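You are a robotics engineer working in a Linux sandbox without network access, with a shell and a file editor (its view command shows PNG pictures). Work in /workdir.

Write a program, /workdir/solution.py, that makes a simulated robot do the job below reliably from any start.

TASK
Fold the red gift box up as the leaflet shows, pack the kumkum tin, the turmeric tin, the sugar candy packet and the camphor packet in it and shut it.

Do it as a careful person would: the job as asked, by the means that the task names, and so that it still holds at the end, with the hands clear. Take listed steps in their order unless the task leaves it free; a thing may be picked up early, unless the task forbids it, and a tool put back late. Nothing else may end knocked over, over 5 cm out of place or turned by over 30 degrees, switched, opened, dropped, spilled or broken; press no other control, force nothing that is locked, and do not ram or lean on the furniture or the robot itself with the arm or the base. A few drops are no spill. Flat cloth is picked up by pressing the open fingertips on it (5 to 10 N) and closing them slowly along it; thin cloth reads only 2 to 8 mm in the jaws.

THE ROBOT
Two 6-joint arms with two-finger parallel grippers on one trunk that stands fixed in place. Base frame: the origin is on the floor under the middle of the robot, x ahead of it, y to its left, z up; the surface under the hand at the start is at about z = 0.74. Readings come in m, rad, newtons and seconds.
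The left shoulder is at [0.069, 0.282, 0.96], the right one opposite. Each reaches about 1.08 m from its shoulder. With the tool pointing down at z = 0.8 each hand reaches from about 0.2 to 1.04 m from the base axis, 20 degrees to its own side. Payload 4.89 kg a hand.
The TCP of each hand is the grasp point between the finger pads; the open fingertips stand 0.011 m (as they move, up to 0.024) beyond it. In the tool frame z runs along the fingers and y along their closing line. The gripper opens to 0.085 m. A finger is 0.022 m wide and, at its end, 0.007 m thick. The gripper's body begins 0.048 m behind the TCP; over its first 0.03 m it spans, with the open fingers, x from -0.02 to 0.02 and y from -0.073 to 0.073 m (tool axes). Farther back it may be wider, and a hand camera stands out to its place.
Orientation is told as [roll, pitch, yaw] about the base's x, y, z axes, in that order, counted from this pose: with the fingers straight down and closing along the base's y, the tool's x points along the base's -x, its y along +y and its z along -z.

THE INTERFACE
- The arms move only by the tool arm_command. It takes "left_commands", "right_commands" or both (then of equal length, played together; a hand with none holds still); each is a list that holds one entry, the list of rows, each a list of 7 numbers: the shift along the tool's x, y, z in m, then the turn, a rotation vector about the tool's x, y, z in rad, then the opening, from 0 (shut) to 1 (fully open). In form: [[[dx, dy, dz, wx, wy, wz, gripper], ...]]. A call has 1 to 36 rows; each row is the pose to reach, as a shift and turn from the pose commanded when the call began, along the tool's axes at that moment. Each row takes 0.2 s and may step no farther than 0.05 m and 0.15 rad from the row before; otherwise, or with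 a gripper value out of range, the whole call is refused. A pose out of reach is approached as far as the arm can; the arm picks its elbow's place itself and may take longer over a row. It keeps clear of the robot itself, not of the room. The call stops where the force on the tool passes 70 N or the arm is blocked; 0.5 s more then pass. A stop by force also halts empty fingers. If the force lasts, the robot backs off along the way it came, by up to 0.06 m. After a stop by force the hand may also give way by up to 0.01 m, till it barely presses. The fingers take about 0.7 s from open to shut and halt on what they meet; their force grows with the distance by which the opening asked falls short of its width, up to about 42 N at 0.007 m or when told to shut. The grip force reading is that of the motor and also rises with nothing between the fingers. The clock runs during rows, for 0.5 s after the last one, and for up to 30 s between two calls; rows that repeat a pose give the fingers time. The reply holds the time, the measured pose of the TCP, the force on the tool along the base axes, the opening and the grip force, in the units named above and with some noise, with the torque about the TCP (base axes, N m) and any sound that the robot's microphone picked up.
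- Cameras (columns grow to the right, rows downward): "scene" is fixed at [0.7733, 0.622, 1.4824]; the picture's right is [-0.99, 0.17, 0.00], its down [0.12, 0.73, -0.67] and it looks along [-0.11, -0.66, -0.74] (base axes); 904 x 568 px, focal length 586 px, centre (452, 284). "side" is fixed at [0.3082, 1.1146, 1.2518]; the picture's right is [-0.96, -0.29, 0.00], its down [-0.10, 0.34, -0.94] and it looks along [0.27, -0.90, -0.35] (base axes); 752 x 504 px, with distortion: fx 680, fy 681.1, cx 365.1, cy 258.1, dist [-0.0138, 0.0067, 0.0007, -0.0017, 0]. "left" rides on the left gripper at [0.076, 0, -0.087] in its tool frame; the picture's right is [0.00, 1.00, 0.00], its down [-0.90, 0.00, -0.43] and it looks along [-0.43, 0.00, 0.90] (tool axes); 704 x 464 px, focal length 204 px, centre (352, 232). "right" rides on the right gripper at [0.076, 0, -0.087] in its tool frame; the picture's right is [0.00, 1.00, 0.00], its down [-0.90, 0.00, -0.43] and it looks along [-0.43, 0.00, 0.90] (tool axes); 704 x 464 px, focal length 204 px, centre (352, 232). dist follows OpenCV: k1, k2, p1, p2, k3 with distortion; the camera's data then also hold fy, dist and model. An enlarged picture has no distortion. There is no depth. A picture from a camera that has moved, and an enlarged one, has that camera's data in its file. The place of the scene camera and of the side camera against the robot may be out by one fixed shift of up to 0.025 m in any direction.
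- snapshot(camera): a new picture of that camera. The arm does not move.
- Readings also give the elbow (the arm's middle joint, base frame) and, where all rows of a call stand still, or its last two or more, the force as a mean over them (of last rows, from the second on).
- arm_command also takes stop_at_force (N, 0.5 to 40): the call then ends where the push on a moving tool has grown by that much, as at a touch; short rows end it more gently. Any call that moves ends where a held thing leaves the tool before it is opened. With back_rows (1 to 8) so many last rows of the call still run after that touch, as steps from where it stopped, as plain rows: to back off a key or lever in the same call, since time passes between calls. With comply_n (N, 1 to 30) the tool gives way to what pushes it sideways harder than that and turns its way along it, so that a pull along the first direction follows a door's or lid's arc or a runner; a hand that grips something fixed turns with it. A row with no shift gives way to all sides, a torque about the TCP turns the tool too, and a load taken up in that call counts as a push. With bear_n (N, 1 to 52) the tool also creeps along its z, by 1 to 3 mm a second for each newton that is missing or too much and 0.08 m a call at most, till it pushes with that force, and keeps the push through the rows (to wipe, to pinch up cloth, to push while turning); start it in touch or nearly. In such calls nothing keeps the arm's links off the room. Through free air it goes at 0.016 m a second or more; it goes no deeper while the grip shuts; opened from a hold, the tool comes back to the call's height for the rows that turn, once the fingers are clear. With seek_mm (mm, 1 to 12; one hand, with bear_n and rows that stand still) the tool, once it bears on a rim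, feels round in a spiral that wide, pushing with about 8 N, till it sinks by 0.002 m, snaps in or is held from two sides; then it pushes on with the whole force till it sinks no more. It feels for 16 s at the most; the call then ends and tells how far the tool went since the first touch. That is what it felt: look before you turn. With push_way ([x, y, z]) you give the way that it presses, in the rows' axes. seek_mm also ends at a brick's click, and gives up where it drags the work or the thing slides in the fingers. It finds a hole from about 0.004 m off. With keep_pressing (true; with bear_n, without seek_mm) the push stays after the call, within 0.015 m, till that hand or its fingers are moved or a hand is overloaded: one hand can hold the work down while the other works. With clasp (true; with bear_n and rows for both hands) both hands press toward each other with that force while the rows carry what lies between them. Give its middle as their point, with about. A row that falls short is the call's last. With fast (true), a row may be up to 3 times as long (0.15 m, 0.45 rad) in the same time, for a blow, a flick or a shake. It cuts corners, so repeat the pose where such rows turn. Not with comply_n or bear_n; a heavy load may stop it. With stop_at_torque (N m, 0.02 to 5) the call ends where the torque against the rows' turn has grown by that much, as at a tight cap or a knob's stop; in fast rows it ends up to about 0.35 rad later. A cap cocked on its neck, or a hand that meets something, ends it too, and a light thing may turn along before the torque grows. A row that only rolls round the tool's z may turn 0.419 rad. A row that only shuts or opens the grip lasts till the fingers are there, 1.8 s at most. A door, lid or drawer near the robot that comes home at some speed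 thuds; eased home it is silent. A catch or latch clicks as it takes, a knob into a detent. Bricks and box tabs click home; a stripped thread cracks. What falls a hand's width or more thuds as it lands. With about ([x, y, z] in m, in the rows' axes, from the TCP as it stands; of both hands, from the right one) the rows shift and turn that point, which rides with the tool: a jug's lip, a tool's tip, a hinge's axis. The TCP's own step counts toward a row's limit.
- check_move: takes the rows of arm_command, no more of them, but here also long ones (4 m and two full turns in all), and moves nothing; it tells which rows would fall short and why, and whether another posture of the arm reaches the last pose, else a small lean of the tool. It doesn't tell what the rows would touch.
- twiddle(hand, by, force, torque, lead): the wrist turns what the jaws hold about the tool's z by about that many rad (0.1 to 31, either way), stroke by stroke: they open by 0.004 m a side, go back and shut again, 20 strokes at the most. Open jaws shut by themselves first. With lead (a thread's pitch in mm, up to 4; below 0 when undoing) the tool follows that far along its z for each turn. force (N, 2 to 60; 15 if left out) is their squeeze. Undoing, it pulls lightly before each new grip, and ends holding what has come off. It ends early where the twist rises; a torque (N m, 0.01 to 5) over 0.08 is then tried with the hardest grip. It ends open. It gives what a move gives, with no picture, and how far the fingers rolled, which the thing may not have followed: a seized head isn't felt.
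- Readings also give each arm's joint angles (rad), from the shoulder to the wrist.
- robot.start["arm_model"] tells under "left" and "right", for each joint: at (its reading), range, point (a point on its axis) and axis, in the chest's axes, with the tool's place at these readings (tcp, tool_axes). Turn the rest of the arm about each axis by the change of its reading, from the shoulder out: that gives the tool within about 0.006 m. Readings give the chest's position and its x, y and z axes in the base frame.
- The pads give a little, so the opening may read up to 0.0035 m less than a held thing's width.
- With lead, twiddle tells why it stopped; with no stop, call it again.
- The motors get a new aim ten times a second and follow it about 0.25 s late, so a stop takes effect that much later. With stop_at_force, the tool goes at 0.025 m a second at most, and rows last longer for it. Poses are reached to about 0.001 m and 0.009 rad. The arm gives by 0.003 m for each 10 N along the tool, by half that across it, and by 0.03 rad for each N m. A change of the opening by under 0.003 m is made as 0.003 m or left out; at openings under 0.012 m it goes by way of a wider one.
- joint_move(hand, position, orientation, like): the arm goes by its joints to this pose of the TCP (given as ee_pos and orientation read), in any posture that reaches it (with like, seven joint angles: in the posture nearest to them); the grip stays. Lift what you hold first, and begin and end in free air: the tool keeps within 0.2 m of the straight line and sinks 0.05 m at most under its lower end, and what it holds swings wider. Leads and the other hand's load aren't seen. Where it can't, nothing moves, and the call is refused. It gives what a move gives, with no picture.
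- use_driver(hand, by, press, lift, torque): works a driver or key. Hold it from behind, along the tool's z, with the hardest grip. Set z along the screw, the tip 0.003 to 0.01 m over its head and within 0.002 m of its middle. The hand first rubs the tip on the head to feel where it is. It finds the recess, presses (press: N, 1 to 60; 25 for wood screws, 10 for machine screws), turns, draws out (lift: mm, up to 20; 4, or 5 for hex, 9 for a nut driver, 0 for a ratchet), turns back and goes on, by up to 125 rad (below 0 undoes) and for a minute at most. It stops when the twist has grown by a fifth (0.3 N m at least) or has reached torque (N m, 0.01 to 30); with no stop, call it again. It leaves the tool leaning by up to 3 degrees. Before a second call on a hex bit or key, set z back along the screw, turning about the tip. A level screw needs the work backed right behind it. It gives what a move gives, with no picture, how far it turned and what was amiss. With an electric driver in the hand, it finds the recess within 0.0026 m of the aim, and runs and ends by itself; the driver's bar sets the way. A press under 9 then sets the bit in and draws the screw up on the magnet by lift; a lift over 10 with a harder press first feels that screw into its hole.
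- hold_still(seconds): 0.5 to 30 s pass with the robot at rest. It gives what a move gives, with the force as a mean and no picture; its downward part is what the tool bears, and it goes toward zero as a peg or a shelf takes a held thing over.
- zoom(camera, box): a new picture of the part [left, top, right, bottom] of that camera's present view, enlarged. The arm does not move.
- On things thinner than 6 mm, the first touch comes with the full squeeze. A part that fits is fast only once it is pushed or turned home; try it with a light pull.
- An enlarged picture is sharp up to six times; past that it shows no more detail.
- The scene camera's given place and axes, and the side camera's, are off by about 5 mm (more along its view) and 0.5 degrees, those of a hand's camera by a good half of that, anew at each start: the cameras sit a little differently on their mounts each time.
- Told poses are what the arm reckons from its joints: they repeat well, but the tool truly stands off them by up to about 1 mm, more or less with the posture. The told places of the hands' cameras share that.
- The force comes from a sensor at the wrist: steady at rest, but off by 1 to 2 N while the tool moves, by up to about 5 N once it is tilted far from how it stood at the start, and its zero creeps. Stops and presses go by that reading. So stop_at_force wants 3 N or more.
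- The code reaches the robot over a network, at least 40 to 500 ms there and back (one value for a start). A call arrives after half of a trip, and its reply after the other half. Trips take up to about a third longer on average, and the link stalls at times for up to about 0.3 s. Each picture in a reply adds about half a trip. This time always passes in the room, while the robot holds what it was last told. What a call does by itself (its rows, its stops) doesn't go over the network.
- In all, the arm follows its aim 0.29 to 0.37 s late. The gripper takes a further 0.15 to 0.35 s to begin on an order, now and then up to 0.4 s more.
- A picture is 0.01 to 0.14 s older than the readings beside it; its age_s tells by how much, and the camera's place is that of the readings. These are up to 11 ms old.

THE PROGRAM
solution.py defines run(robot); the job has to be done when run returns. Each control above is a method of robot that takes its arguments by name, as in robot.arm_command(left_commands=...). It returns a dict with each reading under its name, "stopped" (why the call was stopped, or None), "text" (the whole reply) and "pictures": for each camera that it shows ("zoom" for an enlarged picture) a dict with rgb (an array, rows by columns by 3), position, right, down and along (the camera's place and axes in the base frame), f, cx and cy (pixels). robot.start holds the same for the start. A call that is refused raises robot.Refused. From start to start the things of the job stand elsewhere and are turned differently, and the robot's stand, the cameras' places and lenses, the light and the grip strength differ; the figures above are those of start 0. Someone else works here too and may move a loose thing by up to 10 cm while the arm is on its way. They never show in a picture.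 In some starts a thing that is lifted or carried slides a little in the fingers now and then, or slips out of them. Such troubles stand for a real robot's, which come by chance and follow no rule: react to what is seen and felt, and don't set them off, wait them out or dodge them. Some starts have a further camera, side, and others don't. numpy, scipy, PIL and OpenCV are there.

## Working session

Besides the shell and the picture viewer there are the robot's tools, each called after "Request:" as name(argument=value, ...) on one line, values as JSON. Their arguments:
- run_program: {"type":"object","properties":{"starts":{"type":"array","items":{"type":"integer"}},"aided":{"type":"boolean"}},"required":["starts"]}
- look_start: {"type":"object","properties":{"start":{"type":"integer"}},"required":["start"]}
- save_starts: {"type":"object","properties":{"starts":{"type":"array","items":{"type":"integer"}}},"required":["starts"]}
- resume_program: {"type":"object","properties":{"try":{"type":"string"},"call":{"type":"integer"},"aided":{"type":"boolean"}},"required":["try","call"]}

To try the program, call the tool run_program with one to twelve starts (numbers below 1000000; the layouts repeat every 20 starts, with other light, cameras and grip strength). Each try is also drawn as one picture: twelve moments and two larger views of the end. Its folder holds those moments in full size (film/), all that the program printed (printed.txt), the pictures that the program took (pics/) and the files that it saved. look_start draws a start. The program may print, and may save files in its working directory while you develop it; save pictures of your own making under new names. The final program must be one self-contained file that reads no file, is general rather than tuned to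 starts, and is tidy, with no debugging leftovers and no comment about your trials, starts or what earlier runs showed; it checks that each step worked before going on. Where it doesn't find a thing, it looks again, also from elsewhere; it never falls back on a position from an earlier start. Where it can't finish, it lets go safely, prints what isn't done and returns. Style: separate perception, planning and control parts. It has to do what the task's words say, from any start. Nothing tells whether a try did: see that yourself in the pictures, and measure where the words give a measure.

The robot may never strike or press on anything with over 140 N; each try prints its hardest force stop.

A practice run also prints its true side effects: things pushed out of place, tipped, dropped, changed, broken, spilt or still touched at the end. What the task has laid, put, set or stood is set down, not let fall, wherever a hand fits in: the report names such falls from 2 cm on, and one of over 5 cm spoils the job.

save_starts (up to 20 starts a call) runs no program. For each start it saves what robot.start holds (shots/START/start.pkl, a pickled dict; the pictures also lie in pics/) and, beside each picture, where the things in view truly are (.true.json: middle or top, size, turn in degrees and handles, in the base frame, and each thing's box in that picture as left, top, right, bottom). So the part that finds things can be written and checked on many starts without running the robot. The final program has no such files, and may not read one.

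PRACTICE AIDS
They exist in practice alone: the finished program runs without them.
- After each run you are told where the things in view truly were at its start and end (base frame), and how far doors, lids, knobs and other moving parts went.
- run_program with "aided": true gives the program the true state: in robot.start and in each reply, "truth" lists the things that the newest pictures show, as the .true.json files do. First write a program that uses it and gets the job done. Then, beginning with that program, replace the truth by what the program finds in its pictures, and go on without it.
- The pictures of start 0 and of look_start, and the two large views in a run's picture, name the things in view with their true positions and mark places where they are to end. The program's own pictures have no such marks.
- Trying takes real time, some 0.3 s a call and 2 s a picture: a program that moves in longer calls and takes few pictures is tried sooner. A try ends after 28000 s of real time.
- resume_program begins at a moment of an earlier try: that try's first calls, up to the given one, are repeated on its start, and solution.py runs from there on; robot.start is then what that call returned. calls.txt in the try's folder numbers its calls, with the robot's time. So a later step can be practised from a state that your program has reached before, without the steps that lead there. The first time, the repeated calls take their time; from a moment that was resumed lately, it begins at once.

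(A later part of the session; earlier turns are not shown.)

```bash
cd /workdir; tail -12 runs/047_start4/log.txt | cut -c1-190; tail -8 runs/047_start12/log.txt | cut -c1-190; sed -n '/== 10 /,$p' runs/047_start7/log.txt | grep -v ':\[-\?\(199\|200\|198\|201\)\.' | cut -c1-170
```

```text
  [16] move 27s l:[ -74.  -184.    51.5] e0.7 F[ 0.   0.2 -0.3] w42.9/23 kum(441,202,788,140,0) 
  [17] move 29s l:[ -98.3 -318.2   27. ] e0.3 F[-0.2  0.1  0. ] w42.9/23 kum(395,331,763,140,0) 
  [18] move 31s l:[ -98. -318.   16.] e0.9 F[0.3 0.2 0.3] w42.9/23 kum(395,331,752,140,0) 
  [19] move 33s l:[ -97.9 -318.4   15.4] e0.8 F[-0.1  0.3  0.6] w46.4/0 kum(395,330,752,140,0) 
  [20] move 35s l:[ -88.4 -335.6  100.4] e0.6 F[ 0.1  0.4 -0.3] w46.4/0 
  [21] move 37s r:[207.5 237.  106.5] e0.5 F[-0.5 -0.1  0.3] w63.6/0 
  [23] item 1.00 sug err [0.9 0.5] -1 (0.0s)
  [24] move 40s r:[209.5 237.6  38.2] e1.1 F[0.8 0.1 0. ] w63.6/0 
  [25] move 42s r:[208.8 237.7  10.1] e1.0 F[-0.8 -0.2  0.5] w63.6/0 
  [26] move 44s r:[209.  237.9  10.4] e0.6 F[-0.6 -0.6  0. ] w48.0/23 sug(408,-306,752,127,0) 
  [27] move 46s r:[209.8 237.7  45.7] e0.0 F[-0.6 -0.1 -0.5] w42.5/0 sug(406,-305,752,130,0)  STOP stopped in row 3 (right hand): the held thing left
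SETBACK stopped in row 3 (right hand): the held thing left the tool; the commanded pose is now the measured one
== 3 lift the back wall (call 74)
  [75] move 138s l:[ -0.3 -20.8 100.1] e0.8 F[-0.2  0.8  0.8] w0.0/30 
  [76] move 139s r:[199.9 -45.2 169.7] e0.4 F[ 0.  -0.2  0. ] w0.0/30 
  [77] box 0.86 r err [-1.8  1. ] 0.2 f=99(92) (0.0s)
  [78] move 141s l:[ -0.1 -20.1  11.2] e0.3 F[-0.2  0.4  1.4] w0.0/29 
  [79] move 143s l:[  0.1 -19.1   0.9] e6.5 F[-1.4 -0.7 14.3] w0.0/30 red(621,-1,741,-90,0) 
  [80] move 146s r:[ -8.  246.9 108.1] e0.0 F[ 0.2 -0.3 -0.2] w59.5/0  STOP right hand out of reach, approached as far as the 
SETBACK right hand out of reach, approached as far as the arm can: row 10 (row 10: joint 3 at its end (1 is at the shoulder); short by 0.037 m and 0.017 rad)
== 10 pack the sugar candy packet (call 206)
  [210] box 0.89 lr err [-0.2  0.5] 0.3 f=90(90) b=88(89) lid=1(0) (0.1s)
  [211] move 385s r:[466.1 -89.8 105.6] e0.8 F[-0.7  0.3  0.3] w64.1/0 
  [213] item 1.00 sug err [0.6 0.3] 0 (0.0s)
  [214] move 386s r:[466.1 -89.7  39.3] e0.7 F[-0.4  0.6  0.4] w64.1/0 
  [215] move 388s r:[466.4 -89.6  11.3] e0.7 F[-0.1  0.2  0.5] w64.1/0 
  [216] move 391s r:[466.3 -90.   11.8] e0.9 F[-0.3  0.6  0.2] w48.0/16 sug(443,-468,753,143,0) 
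  [217] move 392s r:[465.9 -90.9  46.7] e1.1 F[-0.3  0.4 -1.3] w48.0/16 sug(443,-468,788,143,0) 
  [218] move 396s r:[25.9 -1.7 44.6] e0.7 F[-0.6  1.  -1. ] w48.0/16 sug(529,-28,786,-180,0) 
  [219] move 399s r:[25.9 -1.5 13.7] e0.0 F[-0.8  1.   0.7] w48.0/16 sug(529,-28,755,-180,0)  STOP stopped in row 1 (right hand): the force on the to
  [220] move 401s r:[26.1 -1.7 14.2] e0.6 F[-0.4  0.6  0.6] w51.1/0 
  [221] move 402s r:[ 25.6 -21.7  98.5] e0.4 F[-0.3  0.5 -0.2] w51.1/0 
  [224] box 0.88 lr err [-0.3  0. ] 0.2 f=90(90) b=88(89) lid=2(0) (0.1s)
  [226] packed 0.76 sug err [ 0.7 -0. ] 0 (0.2s)
  [227] move 408s l:[-87.1 -17.9 100.1] e0.1 F[-0.5  0.3  0.7] w50.4/0 
  [229] box 0.94 r err [-0.6  0.4] 0.1 f=90(90) b=88(89) lid=2(0) (0.0s)
  [230] move 411s l:[-86.8 -18.3  68.6] e0.6 F[-0.6  0.4  1.1] w50.4/0 
  [231] move 414s l:[-86.6 -17.7  60.5] e8.0 F[-0.  -2.8 18.6] w51.6/5 
  [232] move 416s r:[-7.  -8.5 33.7] e1.1 F[-0.2  0.  -0.2] w0.0/17 
  [233] move 417s r:[-6.2 -6.4 23.7] e0.0 F[-0.4  0.2  0. ] w0.0/16  STOP stopped in row 1 (right hand): the force on the to
  [234] move 419s r:[ 17.2 -19.9  92.3] e0.7 F[-0.1  0.3 -0.2] w0.0/16 red(533,-14,741,-88,0) sug(532,-47,755,-176,0) 
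  [235] move 422s l:[-202.6  -43.1  175.9] e6.7 F[-0.4  0.2  0.1] w0.0/16 
  [238] box 0.88 lr err [-0.7  0.2] -0.6 f=90(90) b=88(89) lid=2(0) (0.1s)
  [240] packed 0.85 sug err [ 0.4 -0.2] 0 (0.2s)
== 11 pack the camphor packet (call 240)
  [243] box 0.90 lr err [-0.8  0.4] -0.7 f=90(90) b=88(89) lid=1(0) (0.1s)
  [244] move 430s r:[460.5 120.3 105.1] e1.7 F[-0.8  0.2  0.1] w53.5/0 
  [246] item 1.00 cam err [-0.3 -1. ] 0 (0.0s)
  [247] move 432s r:[461.3 121.5  39.5] e1.1 F[-0.4  0.2  0. ] w53.5/0 
  [248] move 434s r:[461.  121.6  11.7] e1.1 F[-0.4  0.3 -0.1] w53.5/0 
  [249] move 436s r:[461.5 121.6  11.3] e1.2 F[ 0.   0.3 -0.1] w37.7/12 cam(666,-470,752,100,0) 
  [250] move 438s r:[461.4 120.8  45.9] e0.7 F[-0.3  0.4 -0.4] w37.7/12 cam(665,-470,786,100,0) 
  [251] move 443s r:[-31.    0.8  42.4] e3.2 F[-0.5  0.5 -0.1] w37.7/12 cam(532,19,783,-179,0) 
  [252] move 445s r:[-31.2   0.9  13.4] e0.0 F[-0.6  0.4  0.9] w37.7/12 cam(532,19,754,-179,0)  STOP stopped in row 1 (right hand): the force on the to
  [253] move 447s r:[-31.2   0.6  13.4] e0.2 F[-0.6  0.4  0.5] w40.8/0 
  [254] move 448s r:[-31.2 -19.5  97.8] e0.9 F[ 0.   0.1 -0.1] w41.3/0 
  [257] box 0.87 lr err [-0.8  0.7] -0.6 f=90(90) b=88(89) lid=1(0) (0.1s)
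  [259] packed 0.53 cam err [-0.3 -0. ] 0 (0.2s)
  [260] move 455s r:[ 86.4 -18.  100.5] e0.8 F[ 0.1  0.7 -0.3] w50.4/0 
  [262] box 0.89 l err [-0.9 -0.2] -0.4 f=90(90) b=88(89) lid=2(0) (0.0s)
  [263] move 458s r:[ 86.2 -18.1  69.3] e0.9 F[-0.4  0.7  0.4] w50.4/0 
  [264] move 460s r:[ 86.6 -17.6  61.1] e8.6 F[-0.8 -0.8 20.1] w51.1/4 red(533,-14,742,-88,0) cam(532,19,755,-179,0) 
  [265] move 463s l:[-6.  -7.6 33.3] e1.8 F[ 0.4 -1.5 -0.7] w0.0/16 
  [266] move 464s l:[-6.7 -5.3 25.2] e0.0 F[-0.3 -0.8 -0.7] w0.0/16 red(533,-13,741,-88,0) sug(533,-52,755,-175,0) cam(532,19,754,-179,0)  STOP stopped in row 1 (left han
  [267] move 466s l:[-27.2 -20.2  92.2] e1.1 F[-0.4 -1.3 -0.8] w0.0/16 sug(533,-51,755,-175,0) cam(532,35,754,178,0) 
  [271] box 0.92 lr err [0.3 0.3] -0.6 f=90(90) b=88(89) lid=2(0) (0.1s)
  [273] packed 0.62 cam err [ 0.4 -0.3] -0 (0.2s)
== 12 pack the turmeric tin (call 273)
  [276] box 0.92 lr err [0.2 0.3] -0.5 f=90(90) b=88(89) lid=2(0) (0.1s)
  [277] move 476s l:[-372.   135.3  112.7] e0.8 F[ 0.2 -0.2 -0.5] w58.8/0 
  [279] item 0.90 tur err [ 0.6 -0.5] 0 (0.0s)
  [280] move 478s l:[-370.   134.2   45.6] e1.0 F[ 0.1 -0.2 -0.1] w58.8/0 
  [281] move 480s l:[-370.2  134.4   17.1] e0.8 F[-0.3 -0.3  0.1] w58.8/0 
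  [282] move 482s l:[-370.1  135.1   16.5] e0.9 F[ 0.  -0.1 -0.3] w42.5/12 tur(658,360,752,104,0) 
  [283] move 484s l:[-369.6  134.5   52.6] e0.7 F[-0.  -0.3 -0.7] w42.5/12 tur(658,360,788,104,0) 
  [284] move 488s l:[-5.7 25.6 48.7] e2.1 F[-0.2 -0.8 -0.9] w42.5/12 tur(558,-7,784,110,0) 
  [285] move 489s l:[-5.4 25.8 42.5] e0.0 F[-0.4 -0.5 -0.8] w42.7/12 sug(533,-52,755,-175,0) tur(558,-7,779,108,3)  STOP stopped in row 1 (left hand): the force on the to
  [286] move 491s l:[-5.5 25.5 43.6] e1.2 F[ 0.2 -0.7 -0.2] w46.8/0 sug(533,-52,755,-176,0) cam(531,38,754,-177,0) tur(558,-6,766,108,42) 
  [287] move 492s l:[ -5.7   6.1 127.9] e0.7 F[-0.1 -0.6 -0.6] w46.8/0 
  [290] box 0.90 lr err [0.2 0.7] -0.6 f=90(90) b=88(89) lid=1(0) (0.1s)
  [292] packed 0.27 tur None (0.1s)
  CHEAT
== 13 pack the kumkum tin (call 292)
  [295] box 0.90 lr err [0.1 0.5] -0.6 f=90(90) b=88(89) lid=2(0) (0.1s)
  [296] move 499s l:[-352.6   10.4  111.5] e0.6 F[ 0.4 -0.8 -0.2] w58.8/0 
  [298] item 0.32 kum err [0.3 0. ] 0 (0.0s)
  [299] move 501s l:[-354.1   10.3   45. ] e0.2 F[ 0.4 -0.4 -0.1] w58.8/0 
  [300] move 502s l:[-354.1   10.4   17. ] e0.1 F[ 0.2 -0.7 -0.1] w58.8/0 
  [301] move 505s l:[-353.9   11.1   16.8] e0.6 F[ 0.  -0.2 -0.4] w42.7/12 kum(535,341,753,123,0) 
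  [302] move 506s l:[-354.4   10.4   52. ] e0.4 F[-0.  -0.6 -1.2] w42.7/12 kum(535,342,788,123,0) 
  [303] move 510s l:[ -5.3 -21.3  49.9] e0.8 F[-0.2 -0.6 -0.8] w42.7/12 kum(512,-8,786,139,0) 
  [304] move 512s l:[ -5.  -21.6  29.8] e0.0 F[-0.3 -0.7  0.7] w42.7/12 red(533,-14,741,-88,0) sug(533,-52,755,-175,0) cam(532,38,754,-177,0) kum(512,-8,766,139,0) tur(55
  [305] move 514s l:[ -5.3 -22.1  30.6] e1.0 F[-0.  -1.5  0.4] w46.1/0 red(533,-13,741,-88,0) kum(511,-8,755,138,0) 
  [306] move 515s l:[ -5.7 -40.8 114.6] e0.7 F[ 0.1 -0.5 -0.3] w45.6/0 tur(559,-6,766,109,43) 
  [309] box 0.89 lr err [0.5 0.4] -0.6 f=90(90) b=88(89) lid=2(0) (0.1s)
  [311] packed 0.19 kum err [ 1.4 -0.5] 0 (0.0s)
== 14 fold the left wing (call 311)
  [312] move 521s r:[ 87.5  -7.6 100.2] e0.6 F[-0.2  0.9  0.4] w69.6/0 cam(532,38,754,-176,0) kum(512,-8,755,138,0) tur(559,-6,766,110,43) lid=-1
  [314] box 0.91 l err [ 0.1 -0.2] -0.1 f=90(90) b=87(89) lid=2(-1) (0.0s)
  [315] move 524s r:[87.9 -7.8 68.8] e1.0 F[-0.2  0.9 -0.3] w69.6/0 red(534,-14,741,-88,0) sug(534,-52,755,-175,0) rw=-1
  [316] move 526s r:[86.4 -7.4 60. ] e7.5 F[ 0.6 -2.  20.3] w72.7/7 rw=-4 lid=-3
  [317] move 529s l:[-112.7   83.3  102. ] e0.7 F[ 0.4 -0.4  0.2] w0.0/17 tur(559,-6,766,110,42) 
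  [318] move 532s l:[-53.4  33.7 102. ] e0.9 F[-0.5 -1.4 -0.4] w0.0/17 red(531,-13,743,-86,1) sug(532,-51,756,-173,1) cam(528,38,756,-174,1) kum(509,-8,756,140,1) tur(557
  [319] wait 535s l:[-53.4  33.8 102. ] e0.9 F[-0.2 -1.3 -0.7] w0.0/17 red(532,-13,742,-86,0) sug(533,-51,755,-173,0) cam(528,38,755,-175,0) kum(510,-8,756,140,0) tur(557
  [320] move 537s l:[-150.2   25.   102.3] e0.4 F[ 0.9 -0.1 -0.3] w0.0/17 red(532,-13,741,-86,0) cam(528,38,754,-175,0) kum(510,-8,755,140,0) tur(557,-4,766,112,42) lw=89
  [325] box 0.92 lr err [-0.1 -0.5] -0.4 lw=86(89) f=90(90) b=86(89) lid=2(-1) (0.1s)
== 15 fold the right wing (call 325)
  [326] move 548s l:[-87.6  -6.9 100.4] e1.3 F[-0.4  0.3  0. ] w70.3/0 
  [328] box 0.94 r err [-0.9  0.1] -0.6 f=90(90) b=87(89) lid=1(-1) (0.0s)
  [329] move 551s l:[-87.8  -7.5  69.2] e1.0 F[-0.3  0.   0.5] w70.3/0 
  [330] move 553s l:[-87.1  -6.7  59.5] e7.2 F[-1.1 -1.3 17.5] w73.2/6 
  [331] move 556s r:[112.3  83.1 101.6] e0.5 F[ 0.3  1.2 -1. ] w0.0/17 sug(533,-51,755,-174,0) 
  [332] move 559s r:[ 52.8  33.1 101.1] e1.0 F[ 2.   0.4 -0.2] w0.0/17 red(531,-13,741,-87,0) sug(531,-51,755,-174,0) kum(509,-8,755,139,0) tur(556,-5,766,111,42) rw=157 
  [333] wait 562s r:[ 52.4  32.8 101.4] e0.9 F[ 1.3  0.2 -0.8] w0.0/17 sug(532,-51,755,-174,0) kum(509,-8,755,140,0) tur(557,-5,766,111,42) 
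  [334] move 564s r:[149.8  25.  101.7] e0.4 F[-0.5  1.  -0.2] w0.0/17 tur(557,-5,766,112,42) rw=88
  [339] box 0.93 lr err [ 0.6 -0.6] -0.1 rw=88(88) f=90(90) b=87(89) lid=2(-1) (0.1s)
== 16 fold the flap (call 339)
  [340] move 574s l:[-86.6  -7.3 100.5] e1.0 F[-0.5  0.2  0.1] w69.6/0 
  [342] box 0.95 r err [-0.8  0.4] -0.2 f=90(90) b=87(89) lid=1(-1) (0.0s)
  [343] move 578s l:[-86.6  -7.4  69.6] e0.9 F[-0.1  0.4  0. ] w69.6/0 
  [344] move 580s l:[-85.9  -7.1  59.9] e7.6 F[-0.3 -1.2 19.1] w72.7/7 kum(509,-8,755,139,0) 
  [346] box 0.95 r err [ 0.2 -0.5] -0.3 lid=1(-1) f=91(90) b=87(89) (0.1s)
  [347] move 584s r:[-30.5  60.  218.9] e0.8 F[-0.7  0.6  0.3] w0.0/17 
  [348] move 586s r:[-30.3  60.4 215.1] e2.6 F[-0.3  1.   6.1] w0.0/11 
  [349] move 592s r:[-30.3  -2.8 164.3] e1.5 F[ 0.2 -0.5  3.4] w0.0/11 lid=4 tuck=90
  [350] wait 594s r:[-30.3  -2.8 164.2] e1.4 F[ 0.2 -0.4  3.4] w0.0/11 
  [351] move 595s r:[-30.1  11.9 246.7] e0.5 F[-0.3  0.8 -0.2] w0.0/16 cam(529,38,754,-175,0) lid=2 tuck=48
  [356] box 0.90 lr err [-0.3  0.1] 0.0 tuck=39(48) f=91(90) b=88(90) lid=1(2) (0.1s)
== 17 shut the lid (call 356)
  [357] move 606s l:[-87.7  -8.1  99.7] e0.7 F[-0.9 -0.5  0. ] w69.6/0 
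  [359] box 0.78 r err [-0.6  0.7] -0.1 f=91(90) b=89(90) lid=2(2) (0.0s)
  [360] move 609s l:[-87.7  -7.3  69.1] e1.0 F[-0.4  0.3  0.3] w69.6/0 
  [361] move 611s l:[-86.5  -7.3  59.8] e7.3 F[-0.9 -0.9 19.3] w73.2/7 
  [362] move 615s r:[-25.7  41.5 175.9] e1.5 F[0.  0.  0.8] w48.7/1 lid=3 tuck=55
  [363] move 621s r:[-25.4 -34.5  72.3] e2.8 F[-0.6 -1.5  3.2] w40.3/5 kum(510,-8,755,139,0) lid=71 b=91 tuck=102
  [364] move 624s r:[-25.3 -37.   57.3] e1.7 F[0.  0.4 2.6] w42.0/0 lid=90 tuck=90
  [365] wait 627s r:[-24.9 -37.1  56.8] e1.4 F[0.  1.1 1.9] w42.5/1 
  [366] move 629s r:[-25.  -37.4 120.6] e1.6 F[-0.4  0.5 -0.6] w42.0/0 
  [370] box 0.91 lr err [-0.   0.8] -0.3 lid=113(90) f=90(89) b=89(91) (0.1s)
  CHEAT
```

View /workdir/runs/047_start7/film.png

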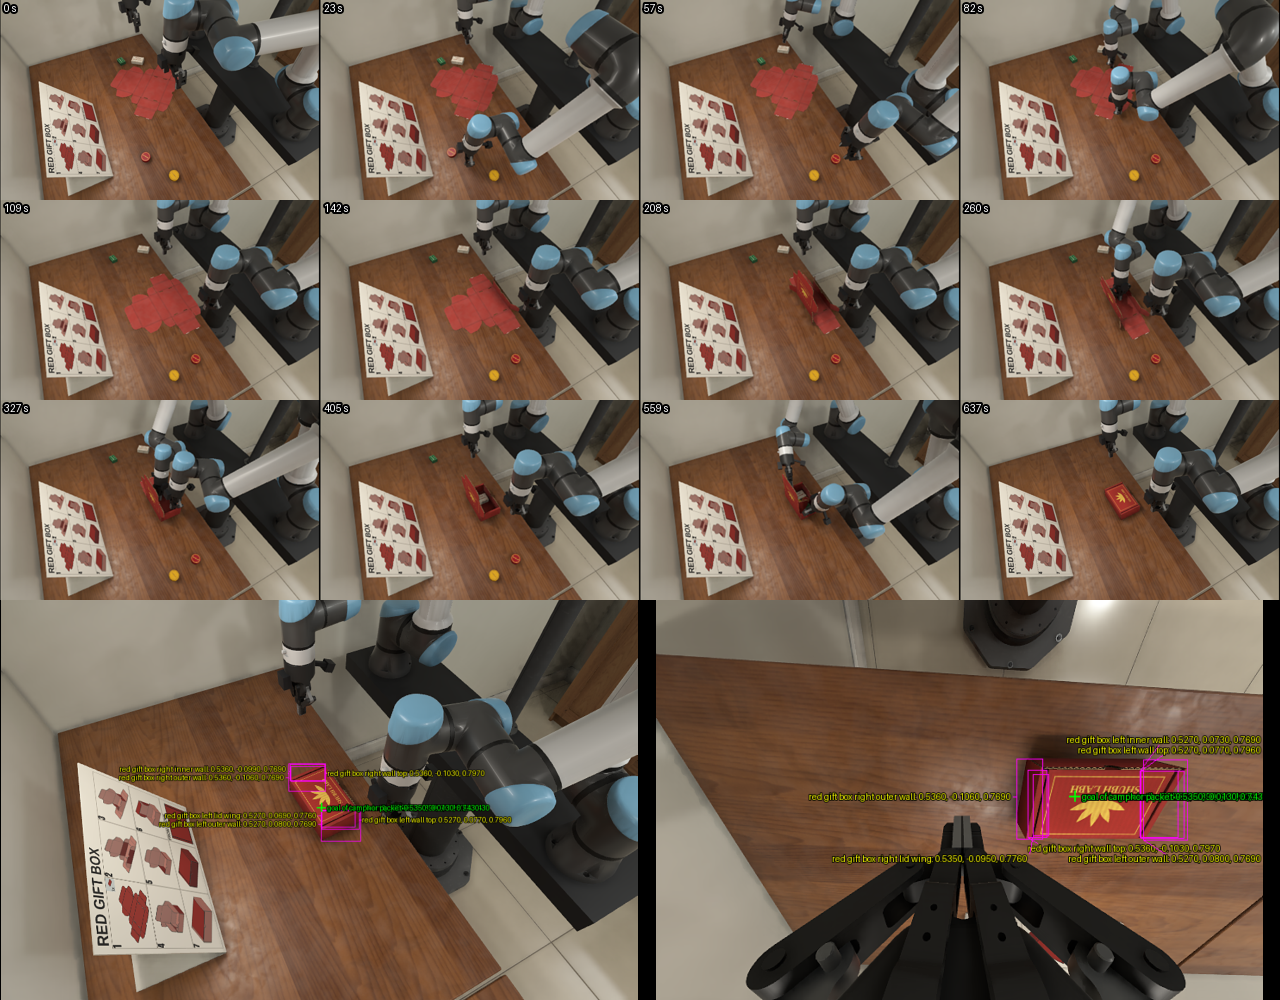

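```bash
cd /workdir; grep -A8 -E '^--- (233|266) ' runs/047_start7/texts.txt | cut -c1-260; sed -n '/== 10 /,/== 13 /p' runs/045_start7/log.txt | grep -E 'move' | grep -E ':\[ *-?[0-9]{1,2}\.' | cut -c1-170; cat dev/geo.py | head -70
```

```text
--- 233 arm_command
time_s: 417.3
left_ee_pos: [0.5155, 0.103, 0.8154]
left_orientation: [-0.003, -0.409, -1.571]
left_force: [0.6, 0.7, 1.6]
left_ft_torque: [-0.07, -0.06, 0.02]
left_grip_width: 0.0473
left_gripper_force: 0.9
left_joint angles: [0.183, 0.398, 0.0, 2.135, 2.609, 1.169, -1.372]
--
--- 266 arm_command
time_s: 464.4
left_ee_pos: [0.5228, -0.0184, 0.7852]
left_orientation: [0.269, -0.218, -0.005]
left_force: [-0.8, 0.3, -0.7]
left_ft_torque: [0.01, -0.09, -0.06]
left_grip_width: 0.0
left_gripper_force: 15.7
left_joint angles: [0.677, 0.665, 0.0, 1.705, 2.368, 1.916, 0.702]
  [215] move 393s r:[26.1 -0.9 43.3] e1.3 F[-0.1  0.5  0.2] w48.0/16 sug(529,-26,786,-180,0) 
  [216] move 395s r:[26.9 -0.3 12.3] e1.9 F[-0.2  0.5  1.6] w48.0/17 sug(529,-27,755,-180,0) 
  [217] move 397s r:[26.7 -0.7 12.1] e1.5 F[-0.2  0.8  0.9] w52.3/0 
  [218] move 399s r:[ 26.6 -20.1  96.5] e1.9 F[-0.7  0.6 -0.1] w52.3/0 
  [224] move 405s l:[-87.8 -17.8  99.6] e0.9 F[-0.9  0.6  0.8] w49.7/0 
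  [227] move 408s l:[-87.2 -18.4  68.5] e0.7 F[-0.3  0.1  0.5] w49.7/0 
  [228] move 409s l:[-87.  -17.3  60.2] e7.7 F[ 0.7 -2.3 20.5] w52.1/4 red(532,0,742,-90,0) 
  [229] move 412s r:[-5.4 -8.3 34. ] e0.3 F[-0.6  0.4  0.6] w0.0/16 
  [230] move 415s r:[28.  -4.1 11.5] e1.3 F[-0.9  0.2 -0.1] w0.0/15 red(532,0,741,-90,0) sug(530,-55,755,-178,0) 
  [231] move 416s r:[ 17.5 -22.   91.1] e1.3 F[-0.2  0.5 -1. ] w0.0/16 
  [249] move 442s r:[-31.3  -2.8  43.8] e0.9 F[0.4 0.5 0.2] w37.7/12 cam(529,31,784,-180,0) 
  [250] move 444s r:[-31.1  -3.   14.4] e0.0 F[-0.4  0.4  0.5] w37.7/12 sug(530,-55,755,-179,0) cam(529,31,754,-180,0)  STOP stopped in row 1 (right hand): the force on t
  [251] move 446s r:[-31.   -3.   14.7] e0.3 F[-0.4  0.9 -0.2] w42.0/0 
  [252] move 447s r:[-31.  -22.6  99.1] e0.5 F[ 0.1  1.  -0.2] w42.0/0 
  [258] move 454s r:[ 87.3 -17.7 100.2] e0.5 F[-0.2  0.5  0.4] w50.4/0 
  [261] move 456s r:[ 87.5 -18.2  68.8] e0.5 F[-0.5  0.3  0. ] w50.4/0 
  [262] move 459s r:[ 86.5 -15.9  61.8] e9.5 F[-0.1  0.8 22.1] w43.9/8 sug(529,-55,755,-179,0) cam(528,31,754,-180,0) 
  [263] move 462s l:[-3.8 -8.5 33.9] e0.7 F[-0.6 -1.4 -0.1] w0.0/17 
  [264] move 465s l:[-36.6  -3.5  12.2] e1.0 F[ 0.4 -1.7 -0.7] w0.0/17 cam(529,59,754,180,0) 
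  [265] move 466s l:[-26.8 -21.7  92. ] e0.7 F[ 0.1 -1.2 -0.8] w0.0/17 
  [283] move 489s l:[-4.3 27.6 47.6] e1.0 F[-0.  -0.7 -0.6] w42.7/12 tur(559,4,785,117,0) 
  [284] move 492s l:[-4.1 28.  17.4] e0.0 F[ 0.2 -0.6  0.5] w42.7/12 tur(560,4,755,117,0)  STOP stopped in row 1 (left hand): the force on the too
  [285] move 493s l:[-4.4 27.5 17.9] e0.7 F[ 0.  -0.6 -0.1] w46.8/0 sug(529,-58,755,179,0) cam(528,61,754,-178,0) 
  [286] move 495s l:[ -4.7   7.5 102.2] e0.7 F[ 0.3 -0.5 -0.4] w46.8/0 
"""offline geometry: gripper point cloud, blank panels, distances, drawing (box frame, mm)"""
import sys; sys.path.insert(0,'/workdir/dev')
from lib import *
from scipy.spatial import cKDTree, ConvexHull
from functools import lru_cache
def prism(poly, hw, d):
    """poly in (y,s) ; extruded +-hw along x"""
    P=np.array(poly,float); pts=[]
    for a,b in zip(P,np.roll(P,-1,0)):
        n=max(1,int(np.ceil(np.linalg.norm(b-a)/d))); pts+=[a+(b-a)*i/n for i in range(n)]
    pts=np.array(pts); xs=np.linspace(-hw,hw,int(2*hw/d)+2)
    out=[np.c_[np.full(len(pts),x),pts] for x in xs]
    lo,hi=P.min(0),P.max(0); G=np.array([(a,b) for a in np.arange(lo[0],hi[0],d) for b in np.arange(lo[1],hi[1],d)])
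    G=G[[cv2.pointPolygonTest(P.astype(np.float32),tuple(map(float,g)),False)>0 for g in G]]
    if len(G): out+=[np.c_[np.full(len(G),x),G] for x in (-hw,hw)]
    return np.vstack(out)
def cyl(r,s0,s1,d):
    o=[(r*np.cos(a),r*np.sin(a),s) for a in np.arange(0,6.28,d/r) for s in np.arange(s0,s1+1,d)]
    o+=[(q*np.cos(a),q*np.sin(a),s0) for q in np.arange(d,r,d) for a in np.arange(0,6.28,d/q)]
    return np.array(o)
@lru_cache(None)
def parts(w):
    """list of point sets in tool axes, origin between the finger ends"""
    h=w/2; e=h-5.7; rise=math.sqrt(57.5**2-e*e); base=44.5+rise   # s of the spring link pivot
    py=13.2+e; th=math.atan2(44,37); dth=math.atan2(rise,e)-th
    dv=(30.6+31.5*math.cos(dth)+4.1*math.sin(dth), base+6-(31.5*math.sin(dth)-4.1*math.cos(dth)))
    L=[]
    for sg in (1,-1):
        m=np.array([1,sg,1])
        L.append(prism([(h,0),(h+7,0),(h+7,37.5),(h,37.5)],11,2)*m)
        L.append(prism([(h+3,7),(h+8,7),(h+30,48),(h+30,55),(h+22,57),(h+2,48)],13.5,3)*m)
        L.append(prism([(h+30,48),(dv[0]+7,dv[1]-3),(dv[0]+5,dv[1]+7),(30,base+13),(8,base),(h+2,44)],19.5,5)*m)
    L.append(prism([(-20,base-13),(20,base-13),(37,base),(37,base+20),(-37,base+20),(-37,base)],30,6))
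    L.append(cyl(38,base,base+110,8)); L.append(cyl(58,base+115,base+220,12))
    tl=tiplen(w/85.4)*1000
    c=prism([(-16,tl+72),(16,tl+72),(16,tl+106),(-16,tl+106)],17,6)+[84,0,0]; L.append(c)
    L.append(prism([(-6,tl+92),(6,tl+92),(6,tl+118),(-6,tl+118)],18,6)+[52,0,0])
    L.append(prism([(-16,base),(16,base),(16,base+36),(-16,base+36)],12,6)+[-48,0,0])
    return [p*[1,1,-1] for p in L]
def hand(P,R,w=0): return np.vstack(parts(round(w)))@R.T+P
def mirror(poly): return [(-x,y) for x,y in poly][::-1]
EAR=[(90,2.5),(138,2.5),(138,38),(117,51.5),(90,53.5)]
WING=[(82,114),(92,117),(102,124),(115,140),(128,162),(128,198),(82,214)]
def panels(**a):
    """a: angles in degrees: f b lid tuck, and l/r + fe be o t i w.  gives name -> (poly, R, t)"""
    g=lambda k:D(a.get(k,0)); out={}
    def child(par,piv,ax,ang):
        R,t=par; Q=rot(ax,ang); piv=np.array(piv,float); return R@Q, R@(piv-Q@piv)+t
    F=(np.eye(3),np.array([0,0,1.5])); rect=lambda x0,x1,y0,y1:[(x0,y0),(x1,y0),(x1,y1),(x0,y1)]
    out['floor']=(rect(-93,93,-56.3,56.3),*F)
    f=child(F,(0,-56.3,0),(-1,0,0),g('f')); out['f']=(rect(-90,90,-111.3,-56.3),*f)
    b=child(F,(0,56.3,0),(1,0,0),g('b')); out['b']=(rect(-90,90,56.3,111.6),*b)
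    l=child(b,(0,111.6,0),(1,0,0),g('lid')); out['lid']=(rect(-82,82,111.6,221),*l)
    out['tuck']=([(-77.5,221),(77.5,221),(77.5,250),(72,264),(57,270),(-57,270),(-72,264),(-77.5,250)],*child(l,(0,221,0),(1,0,0),g('tuck')))
    for s,n in ((1,'r'),(-1,'l')):
        M=(lambda p:p) if s>0 else mirror; ax=(0,-s,0)
        out[n+'fe']=(M([(x,-56.3-y) for x,y in EAR]),*child(f,(90*s,0,0),ax,g(n+'fe')))
        out[n+'be']=(M([(x,56.3+y) for x,y in EAR]),*child(b,(90*s,0,0),ax,g(n+'be')))
        out[n+'w']=(M(WING),*child(l,(82*s,0,0),ax,g(n+'w')))
        o=child(F,(93.3*s,0,0),ax,g(n+'o')); out[n+'o']=(M(rect(93.3,148.3,-57,57)),*o)
        t=child(o,(148.3*s,0,0),ax,g(n+'t')); out[n+'t']=(M(rect(148.3,155.2,-53.5,53.5)),*t)
        out[n+'i']=(M([(155.2,-53.5),(208.5,-51),(208.5,51),(155.2,53.5)]),*child(t,(155.2*s,0,0),ax,g(n+'i')))
    return out
def pdist(pts,panel):
    poly,R,t=panel; q=(pts-t)@R; P=np.array(poly,float)
    near=np.abs(q[:,2])<60
    if not near.any(): return 60.
    q=q[near]; d=np.full(len(q),1e9); inside=np.zeros(len(q),bool)
    for a,b in zip(P,np.roll(P,-1,0)):
        u=np.clip((q[:,:2]-a)@(b-a)/((b-a)@(b-a)),0,1); d=np.minimum(d,np.linalg.norm(q[:,:2]-a-u[:,None]*(b-a),axis=1))
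```

```bash
cd /workdir; awk '/^--- (231|232|233|234|264|265|266) /{p=1} /^--- (235|267) /{p=0} p' runs/047_start7/texts.txt | grep -vE 'joint|elbow|chest|torque|orientation|gripper_f' | cut -c1-330 | head -80
```

```text
--- 231 arm_command
time_s: 413.5
left_ee_pos: [0.5146, 0.1021, 0.8145]
left_force: [-2.8, 0.0, 18.6]
left_grip_width: 0.0516
right_ee_pos: [0.4878, -0.2025, 0.933]
right_force: [-0.2, 0.4, 0.0]
right_grip_width: 0.0
stops so far: 1, the hardest at 70 N
--- 232 arm_command
time_s: 415.9
left_ee_pos: [0.5148, 0.1023, 0.8144]
left_force: [-2.4, -0.3, 18.8]
left_grip_width: 0.0516
right_ee_pos: [0.5192, 0.0163, 0.7937]
right_force: [0.0, 0.2, -0.2]
right_grip_width: 0.0
stops so far: 1, the hardest at 70 N
--- 233 arm_command
time_s: 417.3
left_ee_pos: [0.5155, 0.103, 0.8154]
left_force: [0.6, 0.7, 1.6]
left_grip_width: 0.0473
right_ee_pos: [0.5212, 0.0154, 0.7838]
right_force: [0.2, 0.4, 0.0]
right_grip_width: 0.0
stops so far: 1, the hardest at 70 N
stopped in row 1 (right hand): the force on the tool changed by as much as was asked (hand on the other arm); the commanded pose now lies on the row's line, as far along as the tool got
--- 234 arm_command
time_s: 418.7
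left_ee_pos: [0.5149, 0.1021, 0.8143]
left_force: [0.1, 0.8, 0.4]
left_grip_width: 0.0504
right_ee_pos: [0.5077, -0.0078, 0.8522]
right_force: [0.3, 0.1, -0.2]
right_grip_width: 0.0
stops so far: 1, the hardest at 70 N
--- 264 arm_command
time_s: 460.5
left_ee_pos: [0.4836, 0.1855, 0.9331]
left_force: [0.0, 0.7, -0.1]
left_grip_width: 0.0
right_ee_pos: [0.5181, -0.1179, 0.8152]
right_force: [-0.8, 0.8, 20.1]
right_grip_width: 0.0511
stops so far: 1, the hardest at 70 N
--- 265 arm_command
time_s: 462.9
left_ee_pos: [0.5205, -0.0192, 0.7933]
left_force: [-1.5, -0.4, -0.7]
left_grip_width: 0.0
right_ee_pos: [0.5181, -0.1179, 0.8151]
right_force: [-0.9, 1.0, 20.4]
right_grip_width: 0.0511
stops so far: 1, the hardest at 70 N
--- 266 arm_command
time_s: 464.4
left_ee_pos: [0.5228, -0.0184, 0.7852]
left_force: [-0.8, 0.3, -0.7]
left_grip_width: 0.0
right_ee_pos: [0.518, -0.118, 0.8158]
right_force: [0.9, 0.1, 0.8]
right_grip_width: 0.0487
stops so far: 1, the hardest at 70 N
stopped in row 1 (left hand): the force on the tool changed by as much as was asked; the commanded pose now lies on the row's line, as far along as the tool got
```

```bash
cd /workdir; python3 tmp/replay.py 'runs/047*' find_blank,box,item,packed,find_item,table_edge 2.2 | cut -c1-120; grep -h table_edge runs/047*/log.txt
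```

```text
047_start12[6] find_item 0.00 kum [-0.8 10.7] 0.0 0.1s
047_start19[6] find_blank 0.00 red [-0.7  2.3] 0.4 1.0s
047_start19[6] find_item 1.00 sug [-2.6  3.9] 0.1 0.2s
047_start19[6] find_item 0.95 cam [-2.   2.8] 0.4 0.3s
047_start19[6] find_item 0.00 kum [3.1 0.6] 0.0 0.1s
047_start19[9] find_blank 0.00 red [-0.8  2.3] 0.4 1.2s
047_start19[34] item 1.00 cam [1.5 3.2] 0.9 0.0s
047_start19[45] box 0.83 red [-0.8  2.4] 0.4 lr 0.1s
047_start19[48] box 0.71 red [-0.9  2.3] 0.6 lr 0.1s
047_start19[55] box 0.81 red [-1.5  2.5] 0.4 lr 0.1s
047_start19[58] box 0.84 red [-1.2  2.6] 0.4 r 0.0s
047_start19[71] box 0.82 red [-2.2  0.9] -0.2 lr f=101(93) 0.1s
047_start19[74] box 0.87 red [-2.7  1.2] -0.3 r 0.0s
047_start19[154] box 0.94 red [-3.5  0.1] 0.6 l lo=89(90) 0.1s
047_start2[6] find_item 0.00 kum [4.5 2.4] 0.0 0.1s
047_start2[6] find_item 0.77 tur [-0.8  2.2] 0.0 0.2s
047_start3[6] find_item 0.99 sug [-2.9  0.6] 0.4 0.3s
047_start3[6] find_item 0.95 cam [-2.3  1. ] 1.0 0.3s
047_start3[6] find_item 0.00 kum [ 5.3 -5.5] 0.0 0.1s
047_start3[6] find_item 0.51 tur [-0.4  2.8] 0.0 0.2s
047_start4[6] find_item 0.00 kum [-2.1  2.4] 0.0 0.1s
047_start7[6] find_item 0.00 kum [ 3.5 -2.1] 0.0 0.1s
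047_start7[20] item -0.00 kum None
047_start7[20] find_item 0.00 kum [ 2.1 -6.4] 0.0 0.0s
047_start7[185] box 0.97 red [0.2 0.2] 0.2 l lo=113(90) 0.1s
047_start7[292] packed 0.27 tur None
047_start7[356] box 0.90 red [-0.3  0.1] 0.0 lr tuck=39(48) 0.1s
047_start7[370] box 0.91 red [-0.   0.8] -0.3 lr lid=113(90) 0.1s
047_start9[6] find_item 0.00 kum [-5.6  2.3] 0.0 0.1s
047_start9[42] item 0.00 cam None
225 cases; error quantiles [ 1.   2.3 77.8] none 3
  [6] table_edge 0.00 325.0 (0.1s)
  [6] table_edge 0.00 525.9 (0.1s)
  [6] table_edge 0.00 427.2 (0.1s)
  [6] table_edge 0.00 425.9 (0.1s)
  [6] table_edge 0.00 474.2 (0.1s)
  [6] table_edge 0.00 326.9 (0.1s)
  [6] table_edge 0.00 375.3 (0.1s)
  [6] table_edge 0.00 375.6 (0.1s)
```

```bash
cd /workdir; grep -E '^\s+\[(1[6-9]|2[0-4])\]' runs/047_start7/log.txt | cut -c1-150; grep -E '^\s+\[(3[8-9]|4[0-6])\]' runs/047_start9/log.txt | cut -c1-150; grep -E ' box ' runs/047_start19/log.txt | cut -c1-100; grep -h -B1 -A0 'STOP' runs/047*/log.txt | grep STOP | cut -c1-200 | grep -v 'force on the to' 
```

```text
  [16] move 23s l:[-407.4  -96.2   17.1] e0.3 F[ 1.   0.5 -0.4] w59.5/0 
  [17] move 24s l:[-407.   -96.4  111.9] e0.4 F[ 0.6  0.2 -0.8] w59.5/0 
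  [18] move 25s l:[-407.1  -96.3  111.9] e0.4 F[ 0.7  0.1 -0.8] w59.5/0 
  [20] item -0.00 kum None (0.0s)
  [20] find_item 0.00 kum err [-6.  3.] 0 (0.0s)
  [21] move 27s l:[-405.5  -34.5  111.8] e0.8 F[ 1.   0.  -0.2] w59.5/0 
  [23] item 0.32 kum err [ 0. -1.] 0 (0.0s)
  [24] move 28s l:[-408.6  -26.9   44.9] e0.9 F[ 0.5  0.5 -0.1] w59.5/0 
  [38] move 53s r:[-315.3   63.1   11.3] e1.2 F[-0.2  0.1  0.1] w54.4/0 
  [39] move 54s r:[-314.9   63.6  106.4] e0.7 F[-0.1  0.3 -0.3] w54.4/0 
  [40] move 55s r:[-314.7   63.6  106. ] e0.5 F[-0.1  0.2 -0.1] w54.4/0 
  [42] item 0.00 cam None (0.0s)
  [42] find_item 1.00 cam err [-0.9  1.1] 0 (0.1s)
  [43] move 57s r:[-272.7    6.7  106.4] e0.4 F[-0.2  0.1  0.4] w54.4/0 
  [45] item 0.98 cam err [-1.1  0.9] 0 (0.0s)
  [46] move 58s r:[-272.3    7.2   39.3] e0.5 F[0.1 0.3 0.7] w54.4/0 
  [45] box 0.83 lr err [-0.8  2.4] 0.4  (0.1s)
  [48] box 0.71 lr err [-0.9  2.3] 0.6  (0.1s)
  [55] box 0.81 lr err [-1.5  2.5] 0.4  (0.1s)
  [58] box 0.84 r err [-1.2  2.6] 0.4  (0.0s)
  [71] box 0.82 lr err [-2.2  0.9] -0.2 f=101(93) (0.1s)
  [74] box 0.87 r err [-2.7  1.2] -0.3 f=100(93) (0.0s)
  [87] box 0.84 lr err [-1.9  1.1] -0.2 b=36(34) f=99(93) lid=3(6) (0.1s)
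  [90] box 0.85 r err [-1.9  1.5] -0.3 f=99(93) b=36(34) lid=3(6) (0.0s)
  [102] box 0.76 lr err [-1.4  1.3] 0.5 b=92(94) lid=4(0) f=98(80) (0.2s)
== 5 move the box off the edge (call 102)
  [105] box 0.69 r err [-1.7  1.6] 0.2 f=98(80) b=91(92) lid=3(0) (0.0s)
  [119] box 0.64 r err [-2.2  0.7] 0.4 rfe=87(85) rbe=87(89) f=97(87) b=89(86) lid=2(0) (0.1s)
  [123] box 0.88 l err [-1.4  1.4] 0.5 f=97(87) b=85(86) lid=2(0) (0.0s)
  [139] box 0.89 l err [-1.7  0.7] 0.5 lfe=87(86) lbe=87(86) f=97(91) b=88(91) lid=4(0) (0.1s)
  [154] box 0.94 l err [-3.5  0.1] 0.6 lo=89(90) f=98(90) b=87(90) lid=5(0) (0.1s)
  [80] move 146s r:[ -8.  246.9 108.1] e0.0 F[ 0.2 -0.3 -0.2] w59.5/0  STOP right hand out of reach, approached as far as the 
  [27] move 46s r:[209.8 237.7  45.7] e0.0 F[-0.6 -0.1 -0.5] w42.5/0 sug(406,-305,752,130,0)  STOP stopped in row 3 (right hand): the held thing left
  [304] move 512s l:[ -5.  -21.6  29.8] e0.0 F[-0.3 -0.7  0.7] w42.7/12 red(533,-14,741,-88,0) sug(533,-52,755,-175,0) cam(532,38,754,-177,0) kum(512,-8,766,139,0) tur(559,-6,766,109,42)  STOP stopped
```

```bash
cd /workdir; for s in 7 19 9 1 2 3 12; do echo "## $s"; awk '/^--- /{c=$2} /^stopped|^heard/{print c": "substr($0,1,150)}' runs/047_start$s/texts.txt | grep -v 'as much as was asked' ; done
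```

```text
## 7
121: stopped in row 4 (right hand): the held thing left the tool; the commanded pose is now the measured one
176: stopped in row 13 (left hand): the held thing left the tool; the commanded pose is now the measured one
179: stopped in row 5 (right hand): the force on the tool passed its limit at 70 N (the readings are from after the stop); the commanded pose is now the me
182: heard: click, click
198: stopped in row 13 (right hand): the held thing left the tool; the commanded pose is now the measured one
203: heard: click, click
321: stopped in row 3 (right hand): the held thing left the tool; the commanded pose is now the measured one
335: stopped in row 3 (left hand): the held thing left the tool; the commanded pose is now the measured one
352: stopped in row 3 (left hand): the held thing left the tool; the commanded pose is now the measured one
## 19
64: stopped in row 7 (left hand): the force on the tool passed its limit at 70 N (the readings are from after the stop); the commanded pose is now the mea
97: stopped in row 3 (right hand): the held thing left the tool; the commanded pose is now the measured one
146: stopped in row 13 (left hand): the held thing left the tool; the commanded pose is now the measured one
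## 9
121: stopped in row 3 (right hand): the held thing left the tool; the commanded pose is now the measured one
143: stopped in row 4 (right hand): the arm was blocked; the commanded pose is now the measured one
## 1
112: stopped in row 4 (right hand): the held thing left the tool; the commanded pose is now the measured one
167: stopped in row 13 (left hand): the held thing left the tool; the commanded pose is now the measured one
168: stopped in row 2 (left hand): the held thing left the tool; the commanded pose is now the measured one
## 2
85: stopped in row 3 (right hand): the held thing left the tool; the commanded pose is now the measured one
101: stopped in row 5 (right hand): the arm was blocked; the commanded pose is now the measured one
135: stopped in row 13 (left hand): the held thing left the tool; the commanded pose is now the measured one
## 3
96: stopped in row 3 (right hand): the held thing left the tool; the commanded pose is now the measured one
149: heard: click, click
## 12
```

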